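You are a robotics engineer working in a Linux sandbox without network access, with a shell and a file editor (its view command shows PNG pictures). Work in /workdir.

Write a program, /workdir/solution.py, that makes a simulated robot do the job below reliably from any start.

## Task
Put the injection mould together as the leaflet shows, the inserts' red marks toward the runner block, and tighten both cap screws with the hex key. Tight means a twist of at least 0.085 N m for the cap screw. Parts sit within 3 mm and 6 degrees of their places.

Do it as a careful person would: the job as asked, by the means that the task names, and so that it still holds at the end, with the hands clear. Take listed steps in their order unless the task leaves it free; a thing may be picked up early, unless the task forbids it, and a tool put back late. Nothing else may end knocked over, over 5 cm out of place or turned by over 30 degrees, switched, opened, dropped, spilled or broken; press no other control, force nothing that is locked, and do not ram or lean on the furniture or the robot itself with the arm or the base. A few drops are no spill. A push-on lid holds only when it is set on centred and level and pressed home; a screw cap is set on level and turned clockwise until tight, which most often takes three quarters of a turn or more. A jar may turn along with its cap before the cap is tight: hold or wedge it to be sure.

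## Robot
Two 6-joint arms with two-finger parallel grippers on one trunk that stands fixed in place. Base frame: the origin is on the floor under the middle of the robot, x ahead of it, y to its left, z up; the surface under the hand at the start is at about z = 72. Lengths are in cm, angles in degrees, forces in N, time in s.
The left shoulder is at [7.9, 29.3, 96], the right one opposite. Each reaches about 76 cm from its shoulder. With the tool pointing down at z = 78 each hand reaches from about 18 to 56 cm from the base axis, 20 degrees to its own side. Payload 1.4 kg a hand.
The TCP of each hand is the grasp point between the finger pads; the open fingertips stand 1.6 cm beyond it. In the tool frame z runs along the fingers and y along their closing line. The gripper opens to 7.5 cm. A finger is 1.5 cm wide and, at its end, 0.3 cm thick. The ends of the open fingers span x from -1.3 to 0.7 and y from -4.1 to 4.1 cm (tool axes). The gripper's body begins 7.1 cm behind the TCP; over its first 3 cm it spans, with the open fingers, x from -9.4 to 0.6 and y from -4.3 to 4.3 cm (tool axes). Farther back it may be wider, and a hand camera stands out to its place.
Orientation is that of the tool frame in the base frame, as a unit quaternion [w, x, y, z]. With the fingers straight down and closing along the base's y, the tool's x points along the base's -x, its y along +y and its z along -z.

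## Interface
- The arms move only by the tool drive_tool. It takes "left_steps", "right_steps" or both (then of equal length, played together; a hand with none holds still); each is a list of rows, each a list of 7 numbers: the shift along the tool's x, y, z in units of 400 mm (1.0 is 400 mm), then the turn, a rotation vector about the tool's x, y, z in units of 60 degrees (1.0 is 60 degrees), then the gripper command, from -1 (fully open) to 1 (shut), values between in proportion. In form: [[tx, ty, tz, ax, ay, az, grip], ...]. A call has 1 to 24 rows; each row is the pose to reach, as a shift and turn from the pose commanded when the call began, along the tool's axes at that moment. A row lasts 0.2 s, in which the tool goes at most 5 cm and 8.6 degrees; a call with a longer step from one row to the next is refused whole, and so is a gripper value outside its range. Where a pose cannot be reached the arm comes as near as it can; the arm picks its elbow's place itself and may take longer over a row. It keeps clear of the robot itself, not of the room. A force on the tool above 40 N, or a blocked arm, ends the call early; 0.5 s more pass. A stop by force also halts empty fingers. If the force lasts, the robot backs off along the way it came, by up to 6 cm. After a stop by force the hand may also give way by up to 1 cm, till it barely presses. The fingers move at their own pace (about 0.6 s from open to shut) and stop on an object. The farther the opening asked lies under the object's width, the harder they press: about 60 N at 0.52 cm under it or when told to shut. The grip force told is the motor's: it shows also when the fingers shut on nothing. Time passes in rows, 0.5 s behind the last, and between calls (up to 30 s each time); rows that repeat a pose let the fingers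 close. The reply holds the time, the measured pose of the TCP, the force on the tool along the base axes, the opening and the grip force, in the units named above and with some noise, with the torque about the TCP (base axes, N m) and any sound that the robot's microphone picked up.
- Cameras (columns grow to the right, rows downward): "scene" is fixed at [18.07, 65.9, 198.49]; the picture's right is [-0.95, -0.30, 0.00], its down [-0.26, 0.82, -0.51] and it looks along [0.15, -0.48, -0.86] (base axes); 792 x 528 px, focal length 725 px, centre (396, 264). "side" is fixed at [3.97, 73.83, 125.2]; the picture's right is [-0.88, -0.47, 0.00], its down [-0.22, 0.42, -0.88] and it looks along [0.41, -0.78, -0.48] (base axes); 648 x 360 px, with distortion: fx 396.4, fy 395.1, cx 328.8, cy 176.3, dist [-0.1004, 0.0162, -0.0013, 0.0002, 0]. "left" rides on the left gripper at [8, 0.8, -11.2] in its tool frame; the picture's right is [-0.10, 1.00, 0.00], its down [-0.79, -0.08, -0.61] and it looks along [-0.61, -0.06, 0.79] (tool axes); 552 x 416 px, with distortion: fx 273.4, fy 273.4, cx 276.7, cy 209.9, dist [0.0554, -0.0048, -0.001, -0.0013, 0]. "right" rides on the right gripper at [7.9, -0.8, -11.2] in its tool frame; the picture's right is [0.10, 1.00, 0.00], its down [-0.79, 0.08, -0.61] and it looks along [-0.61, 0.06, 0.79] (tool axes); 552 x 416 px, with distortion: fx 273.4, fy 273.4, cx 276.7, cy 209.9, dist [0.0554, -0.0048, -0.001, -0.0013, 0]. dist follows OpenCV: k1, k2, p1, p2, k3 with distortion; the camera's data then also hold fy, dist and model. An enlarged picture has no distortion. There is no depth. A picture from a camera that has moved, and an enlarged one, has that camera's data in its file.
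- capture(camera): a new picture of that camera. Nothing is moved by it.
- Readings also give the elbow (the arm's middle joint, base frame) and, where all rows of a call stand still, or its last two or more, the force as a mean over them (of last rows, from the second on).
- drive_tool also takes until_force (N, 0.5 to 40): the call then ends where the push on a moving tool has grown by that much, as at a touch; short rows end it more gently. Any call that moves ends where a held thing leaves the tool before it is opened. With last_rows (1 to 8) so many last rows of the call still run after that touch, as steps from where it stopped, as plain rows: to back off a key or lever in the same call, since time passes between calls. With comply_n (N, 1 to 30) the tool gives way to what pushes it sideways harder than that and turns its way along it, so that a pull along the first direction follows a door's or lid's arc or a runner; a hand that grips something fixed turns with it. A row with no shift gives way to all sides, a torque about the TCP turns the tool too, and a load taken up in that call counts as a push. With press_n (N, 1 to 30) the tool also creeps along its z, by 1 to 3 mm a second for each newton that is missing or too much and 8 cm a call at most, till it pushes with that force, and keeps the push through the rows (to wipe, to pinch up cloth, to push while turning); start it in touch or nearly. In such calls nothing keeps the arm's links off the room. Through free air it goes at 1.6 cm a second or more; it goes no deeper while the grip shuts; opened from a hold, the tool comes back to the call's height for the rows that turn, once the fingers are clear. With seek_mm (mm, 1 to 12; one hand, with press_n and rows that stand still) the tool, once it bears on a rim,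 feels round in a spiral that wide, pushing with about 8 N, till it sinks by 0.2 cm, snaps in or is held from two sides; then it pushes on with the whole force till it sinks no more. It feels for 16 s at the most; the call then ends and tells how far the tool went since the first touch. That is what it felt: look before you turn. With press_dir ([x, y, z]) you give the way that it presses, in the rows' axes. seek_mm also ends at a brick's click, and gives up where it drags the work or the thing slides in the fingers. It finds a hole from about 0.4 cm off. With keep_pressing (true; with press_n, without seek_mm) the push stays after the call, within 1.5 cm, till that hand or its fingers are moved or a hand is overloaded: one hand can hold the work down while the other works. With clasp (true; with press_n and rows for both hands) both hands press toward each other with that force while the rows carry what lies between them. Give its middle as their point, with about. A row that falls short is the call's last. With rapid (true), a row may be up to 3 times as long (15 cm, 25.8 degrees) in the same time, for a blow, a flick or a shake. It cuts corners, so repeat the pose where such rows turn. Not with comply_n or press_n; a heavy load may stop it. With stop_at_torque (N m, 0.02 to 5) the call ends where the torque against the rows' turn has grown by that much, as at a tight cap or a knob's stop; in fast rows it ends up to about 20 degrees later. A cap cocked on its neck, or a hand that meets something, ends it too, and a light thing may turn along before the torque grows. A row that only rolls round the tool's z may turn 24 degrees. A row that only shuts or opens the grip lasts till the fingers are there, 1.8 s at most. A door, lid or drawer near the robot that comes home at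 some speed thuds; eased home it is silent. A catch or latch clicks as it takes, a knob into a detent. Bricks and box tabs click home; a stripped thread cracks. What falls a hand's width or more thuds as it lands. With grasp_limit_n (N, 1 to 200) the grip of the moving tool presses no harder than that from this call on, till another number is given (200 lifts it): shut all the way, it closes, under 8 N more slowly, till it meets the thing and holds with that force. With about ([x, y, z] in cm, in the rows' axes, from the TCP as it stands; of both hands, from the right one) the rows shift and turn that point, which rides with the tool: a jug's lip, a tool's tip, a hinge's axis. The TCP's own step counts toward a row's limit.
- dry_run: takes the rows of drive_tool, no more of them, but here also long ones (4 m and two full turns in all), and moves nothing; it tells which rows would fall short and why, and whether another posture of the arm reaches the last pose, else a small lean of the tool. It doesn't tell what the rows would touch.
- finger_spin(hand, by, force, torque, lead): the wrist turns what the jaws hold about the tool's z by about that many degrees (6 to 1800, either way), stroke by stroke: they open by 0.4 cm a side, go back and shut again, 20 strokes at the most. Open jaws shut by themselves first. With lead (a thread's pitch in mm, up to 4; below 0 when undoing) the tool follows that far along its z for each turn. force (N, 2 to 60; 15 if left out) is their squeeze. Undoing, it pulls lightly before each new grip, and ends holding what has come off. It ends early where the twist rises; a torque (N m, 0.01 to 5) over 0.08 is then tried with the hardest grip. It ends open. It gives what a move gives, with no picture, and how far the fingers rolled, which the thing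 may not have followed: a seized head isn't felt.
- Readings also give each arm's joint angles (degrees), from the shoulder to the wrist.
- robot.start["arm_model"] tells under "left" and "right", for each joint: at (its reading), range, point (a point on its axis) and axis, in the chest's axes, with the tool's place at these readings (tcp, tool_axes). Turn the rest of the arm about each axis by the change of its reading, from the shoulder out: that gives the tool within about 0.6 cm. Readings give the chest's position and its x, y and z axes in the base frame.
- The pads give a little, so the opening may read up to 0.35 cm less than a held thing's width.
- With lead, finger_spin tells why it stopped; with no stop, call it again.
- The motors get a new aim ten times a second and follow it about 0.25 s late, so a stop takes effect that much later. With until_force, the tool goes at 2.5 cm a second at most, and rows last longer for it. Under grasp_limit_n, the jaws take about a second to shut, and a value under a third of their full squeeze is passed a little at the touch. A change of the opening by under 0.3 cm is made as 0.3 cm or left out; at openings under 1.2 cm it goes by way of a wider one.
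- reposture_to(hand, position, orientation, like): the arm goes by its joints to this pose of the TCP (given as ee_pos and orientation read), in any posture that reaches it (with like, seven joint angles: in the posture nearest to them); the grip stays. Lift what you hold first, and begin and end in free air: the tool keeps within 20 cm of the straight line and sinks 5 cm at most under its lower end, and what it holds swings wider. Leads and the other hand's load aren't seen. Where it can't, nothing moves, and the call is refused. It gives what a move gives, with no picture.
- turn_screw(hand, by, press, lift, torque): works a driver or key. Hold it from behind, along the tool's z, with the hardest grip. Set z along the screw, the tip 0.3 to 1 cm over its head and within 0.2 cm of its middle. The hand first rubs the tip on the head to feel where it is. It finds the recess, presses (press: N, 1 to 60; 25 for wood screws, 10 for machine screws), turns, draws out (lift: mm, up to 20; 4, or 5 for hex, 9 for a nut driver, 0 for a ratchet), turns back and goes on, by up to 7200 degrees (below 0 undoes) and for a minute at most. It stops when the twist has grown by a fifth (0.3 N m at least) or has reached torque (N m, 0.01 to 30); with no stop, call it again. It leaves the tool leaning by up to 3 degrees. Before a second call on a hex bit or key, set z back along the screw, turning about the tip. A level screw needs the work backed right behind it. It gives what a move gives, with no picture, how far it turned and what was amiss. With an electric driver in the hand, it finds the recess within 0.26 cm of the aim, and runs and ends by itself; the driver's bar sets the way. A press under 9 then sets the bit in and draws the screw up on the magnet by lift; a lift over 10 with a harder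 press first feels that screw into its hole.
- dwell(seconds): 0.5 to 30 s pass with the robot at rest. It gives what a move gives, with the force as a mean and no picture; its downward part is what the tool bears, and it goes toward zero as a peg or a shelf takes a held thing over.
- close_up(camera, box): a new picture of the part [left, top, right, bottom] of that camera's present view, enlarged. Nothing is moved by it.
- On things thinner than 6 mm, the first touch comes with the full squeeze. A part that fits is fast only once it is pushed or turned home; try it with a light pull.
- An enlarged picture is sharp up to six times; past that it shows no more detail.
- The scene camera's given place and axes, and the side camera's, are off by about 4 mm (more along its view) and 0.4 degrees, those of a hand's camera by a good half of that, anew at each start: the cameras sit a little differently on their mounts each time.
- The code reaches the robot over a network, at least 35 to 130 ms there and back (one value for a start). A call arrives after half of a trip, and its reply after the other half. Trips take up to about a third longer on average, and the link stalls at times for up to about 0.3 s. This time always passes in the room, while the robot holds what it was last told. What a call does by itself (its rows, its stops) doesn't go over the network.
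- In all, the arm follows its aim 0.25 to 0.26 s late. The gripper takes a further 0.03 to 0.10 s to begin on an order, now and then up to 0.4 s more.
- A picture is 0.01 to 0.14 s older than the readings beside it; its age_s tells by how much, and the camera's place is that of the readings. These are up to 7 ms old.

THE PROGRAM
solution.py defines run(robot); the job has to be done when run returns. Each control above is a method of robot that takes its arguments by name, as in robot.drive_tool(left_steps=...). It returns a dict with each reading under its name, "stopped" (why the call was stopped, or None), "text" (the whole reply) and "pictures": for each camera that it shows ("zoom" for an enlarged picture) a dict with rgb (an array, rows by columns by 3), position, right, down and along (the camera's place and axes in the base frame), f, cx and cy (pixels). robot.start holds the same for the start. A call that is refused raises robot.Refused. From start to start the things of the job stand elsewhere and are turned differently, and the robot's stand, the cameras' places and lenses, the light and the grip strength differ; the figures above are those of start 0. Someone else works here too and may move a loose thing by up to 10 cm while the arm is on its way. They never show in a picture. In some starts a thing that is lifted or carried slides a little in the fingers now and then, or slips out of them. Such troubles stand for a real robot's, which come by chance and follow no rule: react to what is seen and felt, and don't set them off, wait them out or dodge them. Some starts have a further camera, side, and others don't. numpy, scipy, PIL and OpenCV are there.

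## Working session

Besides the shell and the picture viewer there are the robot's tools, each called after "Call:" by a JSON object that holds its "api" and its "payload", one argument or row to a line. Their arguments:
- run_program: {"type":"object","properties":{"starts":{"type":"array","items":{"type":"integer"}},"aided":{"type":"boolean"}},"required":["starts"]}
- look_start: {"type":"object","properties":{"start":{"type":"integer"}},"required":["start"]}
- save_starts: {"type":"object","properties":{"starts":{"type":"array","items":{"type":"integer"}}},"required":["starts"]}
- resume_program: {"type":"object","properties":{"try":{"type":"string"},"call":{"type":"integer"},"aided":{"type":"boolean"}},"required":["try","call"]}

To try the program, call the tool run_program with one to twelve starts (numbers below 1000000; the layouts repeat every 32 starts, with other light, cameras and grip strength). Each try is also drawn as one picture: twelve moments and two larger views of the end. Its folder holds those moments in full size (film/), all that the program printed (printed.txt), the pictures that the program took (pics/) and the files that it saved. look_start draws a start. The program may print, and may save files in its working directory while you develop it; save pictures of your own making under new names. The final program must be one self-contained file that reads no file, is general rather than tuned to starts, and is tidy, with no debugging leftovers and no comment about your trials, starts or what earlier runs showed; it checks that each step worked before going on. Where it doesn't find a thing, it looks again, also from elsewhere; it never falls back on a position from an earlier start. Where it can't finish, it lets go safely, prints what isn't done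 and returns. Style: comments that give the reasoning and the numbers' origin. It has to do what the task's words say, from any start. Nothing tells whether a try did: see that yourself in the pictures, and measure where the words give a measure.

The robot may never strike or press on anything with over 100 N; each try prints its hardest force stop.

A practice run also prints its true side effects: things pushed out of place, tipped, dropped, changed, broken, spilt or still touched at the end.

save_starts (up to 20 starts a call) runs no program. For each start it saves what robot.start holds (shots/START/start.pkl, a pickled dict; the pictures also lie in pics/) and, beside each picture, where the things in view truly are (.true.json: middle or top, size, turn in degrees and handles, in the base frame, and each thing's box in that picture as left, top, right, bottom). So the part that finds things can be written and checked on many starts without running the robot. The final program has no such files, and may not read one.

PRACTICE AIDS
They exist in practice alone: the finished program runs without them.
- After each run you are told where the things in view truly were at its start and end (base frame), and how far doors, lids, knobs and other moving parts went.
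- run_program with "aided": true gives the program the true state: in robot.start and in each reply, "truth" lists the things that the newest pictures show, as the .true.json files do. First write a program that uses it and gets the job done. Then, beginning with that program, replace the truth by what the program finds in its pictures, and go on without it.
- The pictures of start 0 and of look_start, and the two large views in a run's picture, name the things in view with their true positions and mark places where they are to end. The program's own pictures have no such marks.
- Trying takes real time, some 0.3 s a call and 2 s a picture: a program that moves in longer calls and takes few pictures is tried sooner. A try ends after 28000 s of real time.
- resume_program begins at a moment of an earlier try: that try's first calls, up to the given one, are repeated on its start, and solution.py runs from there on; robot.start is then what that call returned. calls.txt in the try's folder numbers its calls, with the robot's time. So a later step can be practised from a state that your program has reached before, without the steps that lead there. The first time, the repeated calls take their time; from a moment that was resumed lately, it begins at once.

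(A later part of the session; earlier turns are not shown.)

```bash
cd /workdir && cat src/30_vision.py
```

```text
# ---------------------------------------------------------------- fitting shapes to a picture

class View:
    """A picture with its lens and the camera's pose T (x right, y down, z along the view)."""

    def __init__(self, picture, T=None):
        self.rgb = np.ascontiguousarray(picture["rgb"])
        self.height, self.width = self.rgb.shape[:2]
        self.f = np.array([picture["f"], picture.get("fy", picture["f"])], float)
        self.centre = np.array([picture["cx"], picture["cy"]], float) - 0.5   # to pixel indices
        self.dist = np.array(picture.get("dist", [0] * 5), float)
        self.T = given_pose(picture) if T is None else T
        self.smooth = cv2.GaussianBlur(self.rgb.astype(np.float32), (0, 0), 0.7)
        grey = self.rgb[::2].mean(2, dtype=np.float32)
        self.grain = 0.3 + 0.6 * float(np.median(np.abs(grey[:, 2:] - grey[:, :-2])))
        self.hiders = []       # bodies that ride with the camera, posed in its axes

    def pixels(self, local):
        x, y = (local[:, :2] / np.maximum(local[:, 2:], 0.5)).T
        k1, k2, p1, p2, _ = self.dist
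        r2 = x * x + y * y
        gain = 1 + np.minimum(r2, 3) * (k1 + k2 * np.minimum(r2, 3))
        return np.c_[x * gain + 2 * p1 * x * y + p2 * (r2 + 2 * x * x),
                     y * gain + p1 * (r2 + 2 * y * y) + 2 * p2 * x * y] * self.f + self.centre

    def project(self, points):
        return self.pixels(at(inv(self.T), np.atleast_2d(points)))

    def inside(self, uv, border=0):
        return ((uv > border) & (uv < np.array([self.width, self.height]) - 1 - border)).all(-1)

    def rays(self, uv):
        K = np.array([[self.f[0], 0, self.centre[0]], [0, self.f[1], self.centre[1]], [0, 0, 1]])
        flat = cv2.undistortPoints(np.asarray(uv, float).reshape(-1, 1, 2), K, self.dist).reshape(-1, 2)
        return unit(np.c_[flat, np.ones(len(flat))] @ self.T[:3, :3].T)

    def on_level(self, uv, z):
        """Where the rays through these pixels meet the level z."""
        rays = self.rays(uv)
        return self.T[:3, 3] + rays * ((z - self.T[2, 3]) / np.minimum(rays[:, 2], -0.02))[:, None]

    def scale(self, point):
        """Pixels per cm at a point."""
        return self.f[0] / max(at(inv(self.T), point)[2], 1.0)

    def hidden(self, points, bodies, own=None):
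        """Which points are hidden behind bodies, or behind what rides with the camera."""
        hidden = np.zeros(len(points), bool)
        placed = [(b, b.T) for b in bodies] + [(b, self.T @ b.T) for b in self.hiders]
        rays = unit(points - self.T[:3, 3])
        for body, T in placed:
            margin = -0.025 if body is own else body.margin
            back = inv(T)
            for solid in body.shape.solids:
                centre = at(T, solid.centre) - self.T[:3, 3]
                near = ~hidden & (centre @ centre - (rays @ centre) ** 2 < (solid.radius + abs(margin)) ** 2)
                if near.any():
                    hidden[near] = solid.hides(at(back, points[near]), at(back, self.T[:3, 3]), margin)
        return hidden

    def sample(self, uv, image=None):
        uv = uv.astype(np.float32)
        return cv2.remap(self.smooth if image is None else image, uv[..., 0], uv[..., 1],
                         cv2.INTER_LINEAR, borderMode=cv2.BORDER_REPLICATE)


def given_pose(picture):
    axes = np.array([picture["right"], picture["down"], picture["along"]], float).T
    u, _, vt = np.linalg.svd(axes)
    return pose(u @ vt, picture["position"])


class Outline:
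    """The edge points of one body that a view shows, some four pixels apart."""

    def __init__(self, view, body, others, most=450):
        self.view, self.body = view, body
        self.edges = body.shape.seen_from(at(inv(body.T), view.T[:3, 3]))
        self.locate()
        keep = view.inside(self.uv, 3) & (self.local[:, 2] > 1)
        spacing = max(4.0, self.length[keep].sum() / (1.5 * most))
        travelled = np.floor(np.cumsum(np.where(keep, np.minimum(self.length, spacing), 0)) / spacing)
        keep &= np.diff(travelled, prepend=-1) > 0
        self.edges = self.edges[keep]
        if len(self.edges):
            self.edges = self.edges[~view.hidden(at(body.T, self.edges[:, :3]), [body] + others, body)]
        self.locate()

    def locate(self):
        view, E = self.view, self.edges
        self.T = inv(view.T) @ self.body.T
        self.local = at(self.T, E[:, :3])
        self.uv = view.pixels(self.local)
        along = (view.pixels(self.local + 0.01 * E[:, 3:6] @ self.T[:3, :3].T) - self.uv) * 100
        out = view.pixels(self.local + 0.01 * E[:, 6:9] @ self.T[:3, :3].T) - self.uv
        self.length = np.linalg.norm(along, axis=1) * E[:, 10]
        self.along = unit(along)
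        self.normal = np.c_[self.along[:, 1], -self.along[:, 0]]
        self.normal *= np.where((self.normal * out).sum(1) < 0, -1, 1)[:, None]
        self.origin, self.direction = self.uv, self.normal

    def search(self, reach):
        """Finds the picture's edges across each point, to a fraction of a pixel."""
        self.locate()
        steps = np.arange(-reach - 2, reach + 3)
        grid = self.uv[:, None] + steps[:, None] * self.normal[:, None]
        profile = sum(self.view.sample(grid + k * self.along[:, None]) for k in (-1.3, 0, 1.3)) / 3
        slope = (profile[:, 2:] - profile[:, :-2]) / 2
        size = np.sqrt((slope ** 2).mean(2))
        left, mid, right = size[:, :-2], size[:, 1:-1], size[:, 2:]
        self.offsets = steps[2:-2] + 0.5 * (left - right) / np.minimum(left - 2 * mid + right, -1e-6)
        # Shadows and reflections change slowly; a true edge stands out of the grain
        # and is a few per cent of the brightness at least.
        floor = 0.8 * self.view.grain + 0.012 * profile[:, 2:-2].mean(2)
        self.strength = np.where((mid >= left) & (mid > right), np.clip(1 - floor / (mid + 1e-6), 0, 1), 0)
        self.strength *= np.where(slope[:, 1:-1].sum(2) * self.edges[:, 9:10] < 0, 0.1, 1)

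    def residuals(self, width):
        """Distance (pixels) of each point to its likeliest edge, and the trust in it."""
        self.T = inv(self.view.T) @ self.body.T
        self.local = at(self.T, self.edges[:, :3])
        moved = ((self.view.pixels(self.local) - self.origin) * self.direction).sum(1)
        gaps = self.offsets - moved[:, None]
        trust = self.strength / (1 + (gaps / width) ** 2) ** 2
        best = (np.arange(len(gaps)), trust.argmax(1))
        return gaps[best], trust[best]

    def slopes(self):
        """How a twist of the camera, and one of the body, moves each point across its edge."""
        x, y, z = self.local.T
        nx, ny = (self.direction * self.view.f).T
        g = np.c_[nx / z, ny / z, -(nx * x + ny * y) / z ** 2]
        own = g @ self.T[:3, :3]
        return -np.c_[g, np.cross(self.local, g) * RAD], np.c_[own, np.cross(self.edges[:, :3], own) * RAD]


def edge_response(view, level):
    """The picture's slopes at 1 / level of its size, each cut to a length of about one."""
    small = cv2.resize(view.smooth, None, fx=1 / level, fy=1 / level, interpolation=cv2.INTER_AREA)
    small = cv2.GaussianBlur(np.log(small + 25), (0, 0), 0.8)
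    gx, gy = (cv2.Sobel(small, cv2.CV_32F, *d, scale=1 / 8) for d in ((1, 0), (0, 1)))
    channel = (gx * gx + gy * gy).argmax(2)[..., None]
    g = np.dstack([np.take_along_axis(d, channel, 2) for d in (gx, gy)])
    return g / (np.linalg.norm(g, axis=2, keepdims=True) + 0.03)


def best_shift(view, outlines, reach, response=None):
    """The shift in the picture, up to reach pixels, that lays the outlines best on
    its edges, and the mean response there."""
    level = int(np.clip(round(reach / 12), 1, 4))
    response = edge_response(view, level) if response is None else response
    every = max(1, sum(len(o.uv) for o in outlines) // 250)
    uv, normal, shade = (np.concatenate(v)[::every] for v in zip(*[(o.uv, o.normal, o.edges[:, 9]) for o in outlines]))
    if len(uv) < 6:
        return np.zeros(2), 0.0
    n = int(reach / level) + 1
    padded = np.pad(response, ((n + 1, n + 1), (n + 1, n + 1), (0, 0)))
    total = np.zeros((2 * n + 1, 2 * n + 1), np.float32)
    for (u, v), direction, sign in zip(np.round((uv + 0.5) / level + 0.5).astype(int), normal.astype(np.float32), shade):
        across = padded[v:v + 2 * n + 1, u:u + 2 * n + 1] @ direction
        total += (np.abs(across) if sign == 0 else np.maximum(across * sign, 0)) ** 2
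    grid = np.arange(-n, n + 1)
    v, u = np.unravel_index((total * (1 - 0.12 * np.add.outer(grid ** 2, grid ** 2) / n ** 2)).argmax(), total.shape)
    return np.array([u - n, v - n], float) * level, float(total[v, u]) / len(uv)


def fit(view, bodies, mover, expected, tie, others=(), reach=8):
    """Moves the mover (the view, or the one body) till the bodies' edges lie on the picture's.
    Tie is the inverse covariance of its expected pose; others only hide things. Returns what
    the picture alone says of that pose, as an inverse covariance."""
    for distance in [d for d in (reach, reach // 2) if d > 4] + [4, 3]:
        if distance in (reach, 4):
            outlines = [Outline(view, b, [o for o in list(bodies) + list(others) if o is not b]) for b in bodies]
            outlines = [o for o in outlines if len(o.edges)]
        for outline in outlines:
            outline.search(distance)
        for width in np.geomspace(0.7 * distance, max(0.8, 0.25 * distance), 4):
            H, g = np.zeros((6, 6)), -tie @ twist(inv(expected) @ mover.T)
            for outline in outlines:
                gaps, trust = outline.residuals(width)
                J = outline.slopes()[0 if mover is view else 1]
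                # Neighbours along an edge err together: each counts as a pixel off.
                trusted = J.T * trust / max(1.0, 0.5 * width) ** 2
                H += trusted @ J
                g += trusted @ gaps
            mover.T = mover.T @ from_twist(np.linalg.solve(H + tie, g))
    for body in bodies:
        body.seen, body.match = 0, 0.0
    for outline in outlines:
        gaps, trust = outline.residuals(3.0)
        outline.good = (np.abs(gaps) < 1.3) & (trust > 0.25)
        outline.body.seen, outline.body.match = len(gaps), float(outline.good.mean())
    view.outlines = outlines
    return H


def align(view, bodies, covariance, others, camera=False):
    """Fits the camera (with camera=True) to bodies of known place, or else the one body
    given, from a guess that is uncertain by this covariance. Returns the number of edge
    points that found their edge, their share, and what the picture tells of the camera."""
    mover = view if camera else bodies[0]
    outlines = [Outline(view, b, [o for o in bodies + others if o is not b]) for b in bodies]
    outlines = [o for o in outlines if len(o.edges)]
    if sum(len(o.edges) for o in outlines) < 10:
        return 0, 0.0, None
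    J = np.concatenate([o.slopes()[0 if camera else 1] for o in outlines])
    reach = 4 + 2.5 * np.sqrt(((J @ covariance) * J).sum(1).max())     # pixels, two and a half sigmas
    expected, tie = mover.T, np.linalg.inv(covariance)
    if reach > 10:
        gaps = np.concatenate([o.normal for o in outlines]) @ best_shift(view, outlines, min(reach, 140))[0]
        mover.T = expected @ from_twist(np.linalg.solve(J.T @ J / 20 + tie, J.T @ gaps / 20))
    information = fit(view, bodies, mover, expected, tie, others, int(min(reach, 14)))
    good = sum(b.seen * b.match for b in bodies)
    return good, good / max(1, sum(b.seen for b in bodies)), information
```

```bash
cd /workdir && cat src/40_arm.py src/45_room.py
```

```text
# ---------------------------------------------------------------- one arm

# The chain of robot.start["arm_model"] in closed form. Joints: 0 turns the shoulder,
# 1 and 2 lift upper arm and forearm, 3 and 4 pitch and yaw the wrist, 5 rolls the hand.
UPPER_ARM, FOREARM, FOREARM_RISE, WRIST_DROP = 26.4, 24.5, 6.0, 7.4
TCP_FROM_WRIST = pose(DOWN, (-4.4, 0, -16.63))
JOINT_AXES = (2, 1, 1, 1, 0, 2)
LOWEST = np.array([-120, -60, 19, -86, -86, -116.0])    # the elbow is straight at 14
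HIGHEST = np.array([120, 110, 170, 86, 86, 116.0])

# Friction keeps a sliding joint this far (degrees) behind its aim. A joint at rest is
# moved finely by a jerk of one row: it goes JERK_GAIN of what that exceeds JERK_FLOOR by.
FRICTION = np.array([0.5, 1.6, 1.0, 1.55, 1.2, 1.0])
JERK_FLOOR = np.array([[0.7, 3.0, 1.4, 1.8, 1.35, 1.3], [0.7, 2.2, 1.4, 1.55, 1.35, 1.3]])    # backward, forward
JERK_GAIN = np.array([0.3, 0.35, 0.5, 0.35, 0.3, 0.35])
SOFTNESS = np.array([0.7, 0.7, 0.7, 3.0, 5.7, 5.7])    # degrees by which a joint gives under 1 N m
ROW_UNITS = np.array([40, 40, 40, 60, 60, 60.0])
# What the arm's fitted errors leave unexplained (cm, degrees), and the way over which it changes.
LOCAL_ERROR, LOCAL_RANGE = np.array([0.12] * 3 + [0.25] * 3), 25.0


def links(side, q):
    """The frames of the six links and of the tool, in the base frame."""
    offsets = [(6, 30 * side, 96), (2, 0, 0), (0, 0, UPPER_ARM), (FOREARM, 0, FOREARM_RISE), (0, 0, -WRIST_DROP), (0, 0, 0)]
    frames = [np.eye(4)]
    for axis, angle, offset in zip(JOINT_AXES, q - (0, 0, 90, 90, 0, 0), offsets):
        frames.append(frames[-1] @ pose(rot(angle * np.eye(3)[axis]), offset))
    return frames[1:] + [frames[-1] @ TCP_FROM_WRIST]


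def joints_for(side, T):
    """The joint angles, elbow up, for tool poses in the base frame; nan out of reach."""
    wrist = T @ inv(TCP_FROM_WRIST)
    R, (x, y, z) = wrist[..., :3, :3], np.moveaxis(wrist[..., :3, 3] - (6, 30 * side, 96), -1, 0)
    swivel = np.arctan2(y, x)
    c, s = np.cos(swivel)[..., None], np.sin(swivel)[..., None]
    ahead, across = c * R[..., 0, :] + s * R[..., 1, :], c * R[..., 1, :] - s * R[..., 0, :]
    pitch = np.arctan2(ahead[..., 2], R[..., 2, 2])
    x, z = np.hypot(x, y) - 2 + WRIST_DROP * np.sin(pitch), z + WRIST_DROP * np.cos(pitch)
    forearm = np.hypot(FOREARM, FOREARM_RISE)
    c = (x * x + z * z - UPPER_ARM ** 2 - forearm ** 2) / (2 * UPPER_ARM * forearm)
    bend = np.arccos(np.where(np.abs(c) <= 1, c, np.nan))
    lift = np.arctan2(x, z) - np.arctan2(forearm * np.sin(bend), UPPER_ARM + forearm * c)
    elbow = bend + np.arctan2(FOREARM_RISE, FOREARM)
    return np.stack([swivel, lift, elbow, pitch + np.pi - lift - elbow, np.arcsin(np.clip(-across[..., 2], -1, 1)),
                     np.arctan2(across[..., 0], across[..., 1])], -1) / RAD


def leeway(q):
    """Degrees to the nearest joint's limit, below 0 where a pose is out of reach."""
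    return np.nan_to_num(np.minimum(q - LOWEST, HIGHEST - q).min(-1), nan=-90)


def slopes(function, size):
    """How each of a function's arguments twists the pose that it returns."""
    back = inv(function(np.zeros(size)))
    return np.array([twist(back @ function(step)) / 0.01 for step in 0.01 * np.eye(size)]).T


class Arm:
    """Drives one arm, and keeps track of where its tool truly is in the station's frame.

    The motors' readings are some degrees off. A Kalman filter, fed by the hand's camera,
    holds the robot's place at the station, an offset for each joint, and a local remainder.
    """

    def __init__(self, robot, name):
        self.robot, self.name, self.side = robot, name, 1 if name == "left" else -1
        self.read(robot.start)
        self.mount = inv(self.flange(self.q)) @ given_pose(robot.start["pictures"][name])
        self.base, self.offsets, self.local = np.eye(4), np.zeros(6), np.zeros(6)
        self.doubt = np.diag(np.r_[2, 2, 0.4, 0.6, 0.6, 1.5, 1, 1.5, 2, 3, 3, 3.5, LOCAL_ERROR] ** 2)
        self.seen_at, self.unrest = self.q, 0.0             # play and flex change at every move
        self.aim, self.grip = None, -1.0
        self.floor = JERK_FLOOR.copy()                      # learnt in use
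        self.held, self.grasp = None, None                  # a part, and its pose in the tool's frame

    # ---- where the arm is

    def read(self, reply):
        self.reply = reply
        angles, side = reply[self.name + "_joint angles"], self.side
        q = np.array([-side * angles[0], angles[1], angles[3], angles[4], side * (angles[5] - 90), side * angles[6]])
        # The angles come in tenths of a degree; the TCP's reading is finer.
        T = self.flange(q)
        J = T[:3, :3] @ slopes(lambda d: self.flange(q + d), 6)[:3]
        gap = np.array(reply[self.name + "_ee_pos"]) - T[:3, 3]
        self.q = q + J.T @ np.linalg.solve(J @ J.T + 0.15 * np.eye(3), gap)
        self.opening = reply[self.name + "_opening"]

    def flange(self, q):
        """The tool's pose as the robot reckons it."""
        return links(self.side, q)[-1]

    def tool(self, q=None, change=np.zeros(18)):
        """The tool's true pose, now or at other readings."""
        q = self.q if q is None else q
        shoulder = shift(6, 30 * self.side, 96)
        base = self.base @ shoulder @ from_twist(change[:6]) @ inv(shoulder)
        return base @ self.flange(q + self.offsets + change[6:12]) @ from_twist(self.local + change[12:])

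    def joints(self, T):
        """The readings at which the tool truly is at T (one pose or many)."""
        return joints_for(self.side, inv(self.base) @ T @ inv(from_twist(self.local))) - self.offsets

    def camera(self):
        return self.tool() @ self.mount

    def camera_doubt(self):
        """The covariance of the camera's pose, and how the filter's state moves that pose."""
        moved = twist(inv(self.flange(self.seen_at)) @ self.flange(self.q))
        fade = np.exp(-(norm(moved[:3]) + 0.25 * norm(moved[3:])) / LOCAL_RANGE - self.unrest)
        self.seen_at, self.unrest = self.q, 0.01
        self.local = self.local * fade
        scale = np.r_[np.ones(12), np.full(6, fade)]
        self.doubt = self.doubt * np.outer(scale, scale)
        self.doubt[12:, 12:] += np.diag(LOCAL_ERROR ** 2) * (1 - fade ** 2)
        H = slopes(lambda change: self.tool(change=change) @ self.mount, 18)
        return H @ self.doubt @ H.T, H

    def correct(self, seen, information, covariance, H):
        """Takes in a camera pose that was fitted with this covariance as its tie."""
        gain = self.doubt @ H.T @ np.linalg.inv(covariance)
        change = gain @ twist(inv(self.camera()) @ seen)
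        after = np.linalg.inv(np.linalg.inv(covariance) + information / 2)
        self.doubt = self.doubt - gain @ (covariance - after) @ gain.T
        shoulder = shift(6, 30 * self.side, 96)
        self.base = self.base @ shoulder @ from_twist(change[:6]) @ inv(shoulder)
        self.offsets = self.offsets + change[6:12]
        self.local = twist(inv(self.base @ self.flange(self.q + self.offsets)) @ seen @ inv(self.mount))

    # ---- driving

    def call(self, control, **arguments):
        """One of the robot's own routines; afterwards its aim is no longer known."""
        self.read(getattr(self.robot, control)(**arguments))
        self.aim, self.unrest = None, self.unrest + 1
        return self.reply

    def relax(self):
        """Sets the aim to where the arm stands. Rows count from the aim, so it has to be known."""
        T, aim = self.flange(self.q), self.q
        x, y, z, w = Rotation.from_matrix(T[:3, :3]).as_quat().tolist()
        self.call("reposture_to", hand=self.name, position=T[:3, 3].tolist(), orientation=[w, x, y, z],
                  like=self.reply[self.name + "_joint angles"])
        self.aim = aim

    def sag(self, q):
        """How far the joints give under the weight of what is held: the motors carry only the arm."""
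        if self.held is None:
            return 0
        frames = links(self.side, q + self.offsets)
        middle = at(frames[-1] @ self.grasp, self.held.kind.middle)
        levers = [np.cross(F[:3, axis], middle - F[:3, 3])[2] / 100 for F, axis in zip(frames, JOINT_AXES)]
        return self.held.kind.weight * SOFTNESS * levers

    def drive(self, aims, **options):
        """Plays joint aims, a row each, or more where a step is too long. False if it was stopped."""
        if self.aim is None:
            self.relax()
        limit = (3 if options.get("rapid") else 1) * np.array([4.7, 8.2])
        rows = [self.aim]
        self.unrest += 0.15 if options.get("rapid") else 0.6
        for aim in aims:
            aim = aim + self.sag(aim)
            step = twist(inv(self.flange(rows[-1])) @ self.flange(aim))
            parts = int(max(norm(step[:3]) / limit[0], norm(step[3:]) / limit[1])) + 1
            rows += list(np.linspace(rows[-1], aim, parts + 1)[1:])
        for k in range(1, len(rows), 24):
            back = inv(self.flange(self.aim))
            steps = [[*(twist(back @ self.flange(q)) / ROW_UNITS).tolist(), self.grip] for q in rows[k:k + 24]]
            self.read(self.robot.drive_tool(**{self.name + "_steps": steps}, **options))
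            self.aim = rows[k:k + 24][-1]
            if self.reply["stopped"]:
                self.aim = None
                return False
        return True

    def follow(self, path, **options):
        """Goes along a path of joint angles, each joint's aim ahead by its friction."""
        path = np.array([self.q] + list(path))
        way = np.sign(np.diff(path, axis=0)) * (np.abs(path - path[0]).max(0) > 0.1)
        aims = path[1:] + way * FRICTION
        return self.drive([*aims, aims[-1], path[-1]], **options)

    def line(self, T, step):
        """Joint angles along the straight line to T, a step (cm) apart."""
        begin = self.tool()
        change = twist(inv(begin) @ T)
        n = int(max(norm(change[:3]), norm(change[3:]) / 4) / step) + 1
        return self.joints(np.array([begin @ from_twist(change * k / n) for k in range(1, n + 1)]))

    def jerk(self, change):
        """Moves the joints by about so much, and learns from how far they went."""
        before, way = self.q, np.sign(change) * (np.abs(change) > 0.015)
        floor = ((change > 0).astype(int), range(6))
        wanted = np.minimum(np.abs(change), 0.5)
        self.drive([before + way * (self.floor[floor] + wanted / JERK_GAIN), before + way * wanted], rapid=True)
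        went = (self.q - before) * way
        short = (wanted - went) / JERK_GAIN + 0.15 * (went < 0.02)
        self.floor[floor] += 0.35 * np.clip(short, -0.7, 0.7) * np.abs(way)
        self.floor += 0.03 * (JERK_FLOOR - self.floor)

    def sweep(self, point):
        """How each joint moves a point of the tool (cm a degree), and turns the tool about the upright."""
        T = self.tool()
        J = slopes(lambda d: self.tool(self.q + d) @ shift(point), 6)
        return np.r_[T[:3, :3] @ J[:3], [T[2, :3] @ J[3:]]]

    def miss(self, T, point):
        """How far a point of the tool is from its place at T, and how far the tool is turned."""
        now = self.tool()
        return np.r_[at(T, point) - at(now, point), rotvec(T[:3, :3] @ now[:3, :3].T)[2]]

    def nudge(self, miss, sweep, within):
        """One jerk of the wrist against a miss (two ways and a turn), unless that is within the tolerance."""
        tolerance = np.array(within)[[0, 0, 1]]
        miss, J = miss / tolerance, sweep[:, 3:] / tolerance[:, None]
        if max(norm(miss[:2]), abs(miss[2])) < 1:
            return False
        change = np.linalg.solve(J.T @ J + weights(2, 2, 2), J.T @ miss)
        self.jerk(np.r_[0, 0, 0, change * (np.abs(change) * np.linalg.norm(J, axis=0) > 0.35)])
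        return True

    def set_grip(self, opening, **options):
        self.grip = float(np.clip(1 - opening / 3.75, -1, 1))
        return self.drive([self.q], **options)

    # ---- looking

    def picture(self, points=None, border=1.0):
        """A picture of the hand's camera, enlarged round some points if they are given."""
        if points is None:
            picture = self.robot.capture(camera=self.name)["pictures"][self.name]
        else:
            whole = View(self.robot.start["pictures"][self.name], self.camera())
            uv, size = whole.project(points), np.array([whole.width, whole.height])
            extent = uv.max(0) - uv.min(0) + 2 * border * whole.scale(np.mean(points, 0))
            half = size / 2 * np.clip((extent / size).max(), 1 / 6, 1)
            middle = np.clip((uv.max(0) + uv.min(0)) / 2, half, size - half)
            corners = np.r_[middle - half, middle + half].round().astype(int).tolist()
            picture = self.robot.close_up(camera=self.name, box=corners)["pictures"]["zoom"]
        view = View(picture, self.camera())
        view.hiders = [Body(hand_shape(round(self.opening, 1)), inv(self.mount), margin=0.12)]
        return view
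# ---------------------------------------------------------------- keeping clear

# What stands round the station, in its frame and a little enlarged: the trolley's tray
# that overhangs the table, the leaflet on its stand, and the wall.
FURNITURE = [box((7, 90), (50.5, 110), (33, 42)), box((10, 90), (58, 110), (-5, 42)),
             Solid([(x, y, z) for y in (-27, 25) for x, z in ((22.5, -1), (35.5, 27), (50, 27), (50, -1))]),
             box(span(90), (-90, -64), (-5, 90))]
# The beam that carries the arms, and the mast on it, in the base frame.
TRUNK = [box((-7, 17), span(43), (80, 86)), box((-7, 6), span(6), (86, 170))]
# Balls that cover the arm: the link, the place on it, and the radius.
ARM_BALLS = ([(1, (0, 0, z), 4.5) for z in (19, 26.4)] + [(2, (x, 0, 6), 3.8) for x in (4, 9, 14, 19)]
             + [(3, (0, 0, 0), 4.2), (3, (6, 0, -WRIST_DROP), 3.8), (4, (0, 0, 0), 3.5), (5, (0, 0, -4), 3.3)])


@functools.lru_cache(None)
def hand_points(opening, side):
    """Points on the hand, each with the room that it needs: more far from the fingertips,
    since an error in the hand's lean shows there."""
    rim = np.array([(0.6, -6.1, 2.9), (0.6, -3.5, 1.75), (0.6, -1.13, 0.77), (0.6, 1.6, 0.3), (-0.5, 1.6, 0.3), (-1.4, 0.7, 0.45),
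                    (-3.05, -1.7, 0.9), (-5.1, -3.5, 1.2), (-7, -4.5, 1.2), (-9.4, -5.1, 1.0)])
    rim = np.r_[rim, (rim[1:] + rim[:-1]) / 2]
    points = [(x, way * (opening / 2 + t), z) for x, z, thickness in rim for t in (0, thickness) for way in (-1, 1)]
    points += itertools.product((-9.4, -6, -2.5, 0.6), (-5, -2.5, 0, 2.5, 5), (-7,))
    points += itertools.product((-9.4, 0.6), (-5, 5), (-10,))
    points = np.array(points)
    room = 0.04 * np.linalg.norm(points - (0, 0, 1.6), axis=1)
    camera = [(8.3, 0.8 * side, -11.5, 1.9), (5, 0.5 * side, -11.5, 0.9)]
    return np.r_[np.c_[points, room], camera]


def arm_balls(arm, q):
    frames = links(arm.side, q + arm.offsets)
    return np.array([[*at(arm.base, at(frames[link], place)), radius] for link, place, radius in ARM_BALLS])


class Surroundings:
    """All that one arm, with what it holds, has to keep clear of."""

    def __init__(self, bench, arm, ignore=None):
        self.arm = arm
        other = bench.other(arm)
        parts = [p for p in bench.parts if p.T is not None and p is not ignore and p is not arm.held]
        self.ground = Crowd([(s, np.eye(4)) for s in bench.mat.shape.solids])
        self.things = Crowd([(s, b.T) for b in [bench.racks, bench.bolster] + parts for s in b.shape.solids]
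                            + [(s, np.eye(4)) for s in FURNITURE] + [(s, arm.base) for s in TRUNK])
        self.small = np.concatenate([p.points() for p in parts] + [at(bench.racks.T, bench.racks.shape.edges[::12, :3])])
        hand = at(other.tool(), [(-4.4, 0, -7), (0, 0, -1), (8, 0, -11)])
        self.balls = np.r_[arm_balls(other, other.q), np.c_[hand, (7, 5, 3)]]

    def room(self, q, opening, load=True):
        """How far (cm) the arm at these readings is from the ground, and from all else."""
        arm, opening = self.arm, round(opening, 1)
        T, hand = arm.tool(q), hand_points(opening, arm.side)
        balls = np.r_[np.c_[at(T, hand[:, :3]), hand[:, 3]], arm_balls(arm, q) + (0, 0, 0, 0.5)]
        if load and arm.held is not None:
            balls = np.r_[balls, np.pad(at(T @ arm.grasp, arm.held.kind.points), ((0, 0), (0, 1)))]
        centres, radii = balls[:, :3], balls[:, 3]
        near = at(inv(T), self.small[np.linalg.norm(self.small - T[:3, 3], axis=1) < 14])
        room = [(self.things.clearance(centres) - radii).min(),
                (np.linalg.norm(centres[::3, None] - self.balls[:, :3], axis=2) - radii[::3, None] - self.balls[:, 3]).min() - 3]
        room += [s.clearance(near).min() for s in hand_shape(opening).solids if len(near)]
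        return (self.ground.clearance(centres) - radii).min(), min(room)

    def passable(self, a, b, margin=1.6):
        """Whether the straight way between two sets of joint angles is free. The margin covers the
        lag and play of a moving arm; where an end is tighter, the way may not be tighter still."""
        n = int(np.abs((b - a) * (1, 1, 0.8, 0.5, 0.4, 0.25)).sum() / 2) + 2
        way = np.linspace(a, b, n + 1)
        for k in sorted(range(1, n), key=lambda k: -(k & -k)):      # coarse to fine
            if min(self.room(way[k], self.arm.opening)) < min(margin, 0.3 * min(k, n - k)):
                return False
        return True

    def route(self, goal):
        """Joint angles to pass through on the way to the goal, or None."""
        arm = self.arm
        if self.passable(arm.q, goal):
            return [goal]
        ways = [[arm.joints(shift(0, 0, rise) @ arm.tool(q)) for q in (arm.q, goal)] for rise in (3, 6, 10, 15)]
        chance = np.random.default_rng(0)
        for size in np.linspace(0.3, 2, 150):
            # Drawing the upper arm back both lifts the hand and brings it in.
            change = size * chance.normal((0, -12, 3, 0, 0, 0), (6, 10, 10, 12, 6, 12))
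            ways.append([arm.q + change, goal + change] if chance.random() < 0.6 else [(arm.q + goal) / 2 + 1.5 * change])
        for way in ways:
            way = [q for q in way if leeway(q) > 0 and min(self.room(q, arm.opening)) > 1.6]
            if way and all(self.passable(a, b) for a, b in zip([arm.q] + way, way + [goal])):
                return way + [goal]
        return None
```

```bash
cd /workdir && cat src/47_plan.py src/50_bench.py src/60_handling.py
```

```text
# ---------------------------------------------------------------- which hand, which grasp, and where to change it

HOVER = 3.5        # the hand comes down and goes up over this height, straight
CARRY_COST = 6     # of one more picking up and setting down, against the costs below


class Move:
    """One carry: the part's pose at either end is turned so that the grasp fits it as it is."""

    def __init__(self, arm, grasp, begin, end, opening, last):
        self.arm, self.grasp, self.begin, self.end, self.opening, self.last = arm, grasp, begin, end, opening, last


def pose_costs(arm, T):
    """Favours an upright hand with level jaws, and joints well inside their ranges."""
    lean = np.arccos(np.clip(-T[..., 2, 2], -1, 1)) / RAD
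    sideways = np.arcsin(np.clip(T[..., 2, 1], -1, 1)) / RAD
    q = arm.joints(T)
    spare = np.minimum(leeway(q), leeway(arm.joints(shift(0, 0, HOVER) @ T)))
    cost = (lean / 35) ** 2 + (sideways / 14) ** 2 + 3 * np.clip(1 - spare / 14, 0, 1) ** 2 + 0.3 * (np.nan_to_num(q[..., 5]) / 90) ** 2
    return np.where((spare > 2) & (lean < 62) & (np.abs(sideways) < 24), cost, NEVER)


def hand_room(around, T, width):
    """The widest useful opening for taking or leaving a part at this tool pose, and the cost of being cramped."""
    heights = [around.arm.joints(shift(0, 0, rise) @ T) for rise in (0, HOVER / 2, HOVER)]
    best = (NEVER, None)
    for spare, cost in ((1.8, 0), (1.2, 0.5), (0.7, 1.5)):
        opening = min(width + spare, 7.5)
        ground, room = np.min([around.room(q, opening, load=False) for q in heights], 0)
        if ground > -0.15 and room > 0.02:
            best = min(best, (cost + 4 * max(0.0, 1 - room / 0.5), opening), key=lambda b: b[0])
            if room > 0.5:
                break
    return best


def free_spots(bench, part, count=4):
    """Places on the mat for laying a part down: clear of all else, and handy for the arms."""
    things = Crowd([(s, b.T) for b in [bench.racks, bench.bolster] + [p for p in bench.parts if p.T is not None and p is not part]
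                    for s in b.shape.solids])
    grid = np.array([(x, y, 0.3) for x in np.arange(-13, 14) for y in np.arange(-39, 40)])
    edge = np.minimum(np.minimum(grid[:, 0] - MAT_X[0], MAT_X[1] - grid[:, 0]), MAT_Y[1] - np.abs(grid[:, 1]))
    room = np.minimum(things.clearance(grid), edge + 1) - min(part.kind.radius, 4)
    ahead = at(inv(bench.arms[0].base), grid)
    far = np.max([np.hypot(ahead[:, 0] - 6, ahead[:, 1] - 30 * side) for side in (1, -1)], 0)
    score = np.minimum(room, 4.5) - 0.25 * np.maximum(far - 46, 0) - 0.5 * np.maximum(29 - ahead[:, 0], 0)
    score[room < 1] = -NEVER
    spots = []
    while len(spots) < count and score.max() > -NEVER:
        spots.append(grid[score.argmax()] * (1, 1, 0))
        score[np.linalg.norm(grid - spots[-1], axis=1) < 7] = -NEVER
    return spots


def plan_moves(bench, part, goal, shunned=()):
    """The cheapest carries, four at most, that take the part to the goal; None if there are none.
    Reach is tested for all poses at once, room only for those that a plan would use."""
    kind = part.kind
    stops = [part.T, goal]
    for spot, rest in itertools.product(free_spots(bench, part), kind.rests):
        any_way = kind.round and abs(rest[2, 2]) > 0.9
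        stops += [shift(spot) @ S @ rest for S in about_axis(1 if any_way else 12)]
    ways = list(itertools.product(bench.arms, kind.grasps))
    poses = np.array(stops)[:, None] @ kind.turns                    # stop, turn
    cost = np.stack([pose_costs(arm, poses @ grasp.G) + grasp.cost / 2 for arm, grasp in ways], 1)
    cost[1] += np.array([grasp.mould for _, grasp in ways])[:, None]
    cost[1, :, poses[1, :, 2, 2] * goal[2, 2] < 0] = NEVER
    for k, (arm, grasp) in enumerate(ways):
        cost[0, k] += 3 * list(shunned).count((arm, grasp))
    around = {arm: Surroundings(bench, arm, ignore=part) for arm in bench.arms}
    for surroundings in around.values():
        surroundings.balls = surroundings.balls[:1] + (0, 0, 100, 0)    # the other arm will make way
    openings = {}
    for _ in range(1500):
        best = cost.min(2)                                           # stop, way
        reached, came = np.r_[0, np.full(len(stops) - 1, np.inf)], {}
        for _ in range(4):
            leaving = reached[:, None] + best
            arriving = leaving.min(0) + best + CARRY_COST
            for stop in np.flatnonzero(arriving.min(1) < reached - 1e-6):
                way = arriving[stop].argmin()
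                came[stop] = (leaving[:, way].argmin(), way)
            reached = np.minimum(reached, arriving.min(1))
        if reached[1] >= NEVER:
            return None
        chain, stop = [], 1
        while stop:
            before, way = came[stop]
            chain.insert(0, [(s, way, cost[s, way].argmin()) for s in (before, stop)])
            stop = before
        untested = [key for ends in chain for key in ends if key not in openings]
        if not untested:
            return [Move(*ways[a[1]], poses[a[0], a[2]], poses[b[0], b[2]], (openings[a], openings[b]), b[0] == 1) for a, b in chain]
        for key in untested:
            arm, grasp = ways[key[1]]
            cramped, openings[key] = hand_room(around[arm], poses[key[0], key[2]] @ grasp.G, grasp.width)
            cost[key] += cramped
    return None
# ---------------------------------------------------------------- the bench

class Setback(Exception):
    """A step didn't work out; it can be tried again from what is then seen."""


PADS = np.array([0, 0, 1.1])       # where the fingers hold things, in the tool's frame
# How a held part may lie off the pose in which it was gripped, about the pads: it can't move along the closing line.
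HELD_FAST, SLIPPED = spread(0.06, 0.03, 0.04, 0.5, 1.2, 0.6), spread(0.25, 0.04, 0.3, 1, 7, 1.5)


class Bench:
    def __init__(self, robot):
        self.robot = robot
        self.arms = [Arm(robot, "left"), Arm(robot, "right")]
        self.mat, self.racks, self.bolster = (Body(s(), np.eye(4)) for s in (mat_shape, racks_shape, bolster_shape))
        self.fixtures = [self.mat, self.racks, self.bolster]
        self.parts = []

    def other(self, arm):
        return self.arms[arm is self.arms[0]]

    def lying_about(self, *but):
        held = [arm.held for arm in self.arms]
        return [p for p in self.parts if p.T is not None and p not in held and p not in but]

    # ---- moving

    def travel(self, arm, q):
        way = Surroundings(self, arm).route(q) if leeway(q) > 0 else None
        if way is None:
            raise Setback(f"no free way for the {arm.name} arm")
        path = [arm.q]
        for corner in way:
            # Rows of about 3 cm or 7 degrees; a rest at each corner keeps the lagging arm from cutting it.
            n = int(np.abs((corner - path[-1]) / (4, 4, 5, 6, 6, 7)).max()) + 1
            ease = np.linspace(0, 1, n + 3)[1:]
            path += list(path[-1] + np.outer(ease - 0.1 * np.sin(2 * np.pi * ease), corner - path[-1]))
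        if not arm.follow(path[1:]):
            raise Setback(f"the {arm.name} arm was stopped: {arm.reply['stopped']}")

    def go(self, arm, T):
        self.park(self.other(arm))
        self.travel(arm, arm.joints(T))

    def park(self, arm):
        """Drawn in at its own side, the hand 15 cm over the table."""
        q = np.array([25.0 * arm.side, -5, 115, 65, 0, 0])
        if np.abs(arm.q - q).max() > 5:
            self.travel(arm, q)

    # ---- seeing

    def measure_mount(self, arm):
        """The camera sits some millimetres off its given place; the fingertips show where."""
        arm.set_grip(3.2)
        fingers = Body(hand_shape(round(arm.opening, 2)), np.eye(4))
        view = arm.picture(at(arm.tool(), [(0.6, -2.4, 1.6), (0.6, 2.4, 1.6), (0.6, 0, -2.5)]), 0.6)
        view.T, view.hiders = arm.mount, []
        found = align(view, [fingers], spread(0.25, 0.25, 0.35, 0.2, 0.2, 0.2), [], camera=True)[1] > 0.7
        if found:
            arm.mount = view.T
        return found

    def look(self, arm, points=None, border=1.0):
        """Takes a picture, and sets the arm's pose right by what it shows of the station."""
        covariance, H = arm.camera_doubt()
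        view = arm.picture(points, border)
        if arm.held is not None:
            view.hiders.append(Body(arm.held.shape, inv(arm.mount) @ arm.grasp, margin=0.15))
        # A scrap of the mat's edge in an enlarged picture would mislead more than it tells.
        marks = self.fixtures[points is not None:] + [p for p in self.lying_about() if p.fitted and not p.kind.round]
        good, share, information = align(view, marks, covariance, self.lying_about(*marks), camera=True)
        view.located = good > 20 and share > 0.45
        if view.located:
            arm.correct(view.T, information, covariance, H)
        view.T = arm.camera()
        return view

    def track(self, view, part, doubt):
        """Sets a part's pose right from a picture. False, and no change, if it isn't about there."""
        before = part.T
        good, share, information = align(view, [part], doubt, self.fixtures + self.lying_about(part))
        if good < 12 or share < 0.5:
            part.T = before
            return False
        part.doubt = np.linalg.inv(np.linalg.inv(doubt) + information / 2)
        return True

    def measure_grasp(self, arm, view):
        """Sets the held part's pose in the hand right. False if it isn't seen there any more."""
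        part, view.hiders = arm.held, view.hiders[:1]
        fits = []
        for doubt in (HELD_FAST, SLIPPED):
            part.T = arm.tool() @ arm.gripped
            if self.track(view, part, carried(doubt, inv(arm.gripped) @ shift(PADS))):
                fits.append((part.match - 0.12 * (doubt is SLIPPED), doubt is SLIPPED, part.T))
                if part.match > 0.8:
                    break
        if fits:
            _, slipped, part.T = max(fits, key=lambda f: f[0])
            arm.grasp = inv(arm.tool()) @ part.T
            if slipped:
                arm.gripped = arm.grasp
        return bool(fits)
# ---------------------------------------------------------------- taking a part and putting it somewhere

def raised(T, rise=HOVER):
    return shift(0, 0, rise) @ T


def resting_doubt(part, sideways, turned):
    """How unsure a lying part's pose is: it stays on what it rests on."""
    return carried(spread(sideways, sideways, 0.05, 0.8, 0.8, turned), inv(part.T) @ shift(part.middle()))


def slide(arm, T, step=0.6, **options):
    path = arm.line(T, step)
    if leeway(path).min() < -2:
        raise Setback(f"the {arm.name} arm can't reach there")
    return arm.follow(path, **options)


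def rise(arm, height=HOVER):
    slide(arm, raised(arm.tool(), height), 0.8)


def close_in(arm, T, locate, sideways, height):
    """Brings the pads to their place at T(), looking again after every step."""
    lag = np.zeros(3)
    for _ in range(8):
        miss = arm.miss(T(), PADS)
        if abs(miss[2]) > height or norm(miss[:2]) > 0.5 or abs(miss[3]) > 5:
            target = shift(lag) @ T()
            slide(arm, target)
            lag = 0.5 * lag + 0.6 * arm.miss(target, PADS)[:3]
        elif not arm.nudge(miss[[0, 1, 3]], arm.sweep(PADS)[[0, 1, 3]], (sideways, 2.0)):
            return
        locate()


def take(bench, part, move):
    arm, G = move.arm, move.grasp.G
    part.T = move.begin
    arm.set_grip(move.opening[0])
    bench.go(arm, raised(part.T @ G))
    bench.look(arm)

    def locate(doubt=0.08):
        if not bench.track(arm.picture(part.points()), part, resting_doubt(part, doubt, 12 * doubt)):
            raise Setback(f"the {part.kind.name} isn't where it was")
    locate(0.35)
    # First to where the fingertips are just over the part, then down round it.
    over = part.points()[:, 2].max() + 0.45 - at(part.T @ G, [(0.6, 0, 1.6), (-0.5, 0, 1.6)])[:, 2].min()
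    close_in(arm, lambda: raised(part.T @ G, over), locate, 0.15, 0.4)
    close_in(arm, lambda: part.T @ G, locate, 0.12, 0.13)
    arm.set_grip(0)
    if abs(arm.opening - move.grasp.width + 0.1) > 0.3:
        raise Setback(f"the fingers didn't close on the {part.kind.name}")
    # Closing centres the part and turns it square to the pads; the rest stays as it was seen.
    off = twist(inv(shift(PADS)) @ inv(arm.tool()) @ part.T @ G @ shift(PADS)) * (1, 0, 1, 0, 1, 0)
    arm.held = part
    arm.grasp = arm.gripped = shift(PADS) @ from_twist(off) @ inv(shift(PADS)) @ inv(G)
    rise(arm)
    if not bench.measure_grasp(arm, arm.picture(at(arm.tool() @ arm.grasp, part.kind.points), 0.8)):
        raise Setback(f"the {part.kind.name} isn't held as it should be")


def watch(bench, arm):
    """A picture that shows both the held part and what is under it."""
    points = at(arm.tool() @ arm.grasp, arm.held.kind.points)
    if not bench.measure_grasp(arm, bench.look(arm, np.r_[points, points - Z], 1.4)):
        raise Setback(f"the {arm.held.kind.name} has left the fingers")


def line_up(bench, arm, T, within):
    """Brings the held part to where the shoulder alone will lower it onto T. On a straight way
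    down the joints break loose one after another, and the part strays by 2 or 3 mm; a single
    joint's arc is slanted, but sure."""
    lag = np.zeros(3)
    for _ in range(18):
        watch(bench, arm)
        foot, held = arm.grasp[:3, 3], arm.held
        sweep, miss = arm.sweep(foot), arm.miss(T @ inv(arm.grasp), foot)
        slant = sweep[:3, 1] / sweep[2, 1]
        landing = np.array([[1, 0, -slant[0], 0], [0, 1, -slant[1], 0], [0, 0, 0, 1]])
        gap = held.points()[:, 2].min() - T[2, 3]
        if not 0.08 < gap < 0.8 or norm((landing @ miss)[:2]) > 0.5 or angle_between(held.T[:3, 2], T[:3, 2]) > 2:
            target = shift(0.4 * slant + lag) @ T @ inv(arm.grasp)
            if gap < 1.2:
                slide(arm, raised(target, 1.3))
            slide(arm, target)
            lag = 0.5 * lag + 0.6 * arm.miss(target, foot)[:3]
        elif not arm.nudge(landing @ miss, landing @ sweep, within):
            break
    return -miss[2]


def shaken(aims, size, roll=0.0):
    """The aims with a circling of the wrist laid over them, by so many degrees more than its friction."""
    phase = np.arange(len(aims))[:, None] * np.pi / 4 - (0, np.pi / 2, 0)
    circling = np.clip(1.42 * np.cos(phase * (1, 1, 1.5)), -1, 1) * (FRICTION[3:] + size) * (1, 1, roll)
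    return aims + np.pad(circling, ((0, 0), (3, 0)))


def dip(arm, depth, shake=0.0, roll=0.0):
    """Lowers the shoulder's aim by a depth: each cm that is blocked presses with about 4 N."""
    shoulder = np.eye(6)[1]
    step = shoulder * depth / -arm.sweep(arm.grasp[:3, 3])[2, 1]
    aims = arm.q + shoulder * FRICTION[1] + np.outer([0.3, 0.6, 1, 1], step)
    if shake:
        aims = np.r_[aims, shaken(np.tile(aims[-1], (16, 1)), shake, roll), aims[-1:]]
    arm.drive(aims)


def press_down(arm, T, roll):
    """Lowers the held part along its guide to a little under T, shaking it so that it can't wedge."""
    path = arm.line(raised(T, -0.5) @ inv(arm.grasp), 0.2)
    aims = np.r_[path, np.tile(path[-1], (6, 1))] + np.sign(path[-1] - arm.q) * FRICTION * (0, 1, 1, 0, 0, 0)
    arm.drive([*shaken(aims, 0.1, roll), aims[-1]])


def let_go(arm, opening):
    part, arm.held = arm.held, None
    part.T = arm.tool() @ arm.grasp
    arm.drive([arm.q])
    arm.set_grip(opening)
    rise(arm)


def fit_in(bench, move, guide):
    """Puts the held part into the mould; it meets its guide so far over its place."""
    arm, part, goal = move.arm, move.arm.held, move.end
    roll = 0.0 if part.kind.round else 1.0
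    bench.go(arm, raised(goal) @ inv(arm.grasp))
    bench.look(arm)
    for attempt in range(5):
        gap = line_up(bench, arm, raised(goal, guide), (0.05, 3.0 if part.kind.round else 0.35))
        dip(arm, gap + 0.9, 0.3, roll)
        watch(bench, arm)
        if part.T[2, 3] - goal[2, 3] < guide - 0.2:
            for _ in range(3):
                if part.T[2, 3] - goal[2, 3] < 0.1:
                    break
                press_down(arm, goal, roll)
                watch(bench, arm)
            if part.T[2, 3] - goal[2, 3] < 0.3:
                break
        rise(arm, goal[2, 3] + guide + 1.5 - part.T[2, 3])
    else:
        raise Setback(f"the {part.kind.name} doesn't go in")
    let_go(arm, move.opening[1])
    bench.look(arm)
    part.T = goal
    if not bench.track(bench.look(arm, part.points(), 1.5), part, spread(0.03, 0.03, 0.2, 0.5, 0.5, 0.7)):
        raise Setback(f"the {part.kind.name} isn't in its place")
    part.fitted = True


def lay_down(bench, move):
    arm, part = move.arm, move.arm.held
    bench.go(arm, raised(move.end) @ inv(arm.grasp))
    bench.look(arm)
    if not bench.measure_grasp(arm, arm.picture(at(arm.tool() @ arm.grasp, part.kind.points), 0.8)):
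        raise Setback(f"the {part.kind.name} has left the fingers")
    slide(arm, raised(move.end, 0.3) @ inv(arm.grasp))
    bench.look(arm)
    dip(arm, at(arm.tool() @ arm.grasp, part.kind.points)[:, 2].min() + 0.4)
    let_go(arm, move.opening[1])
    part.T = shift(*(part.T[:2, 3] - move.end[:2, 3]), 0) @ move.end
    bench.look(arm)
    if not bench.track(arm.picture(part.points()), part, resting_doubt(part, 0.2, 4)):
        raise Setback(f"the {part.kind.name} didn't stay as it was laid")
```

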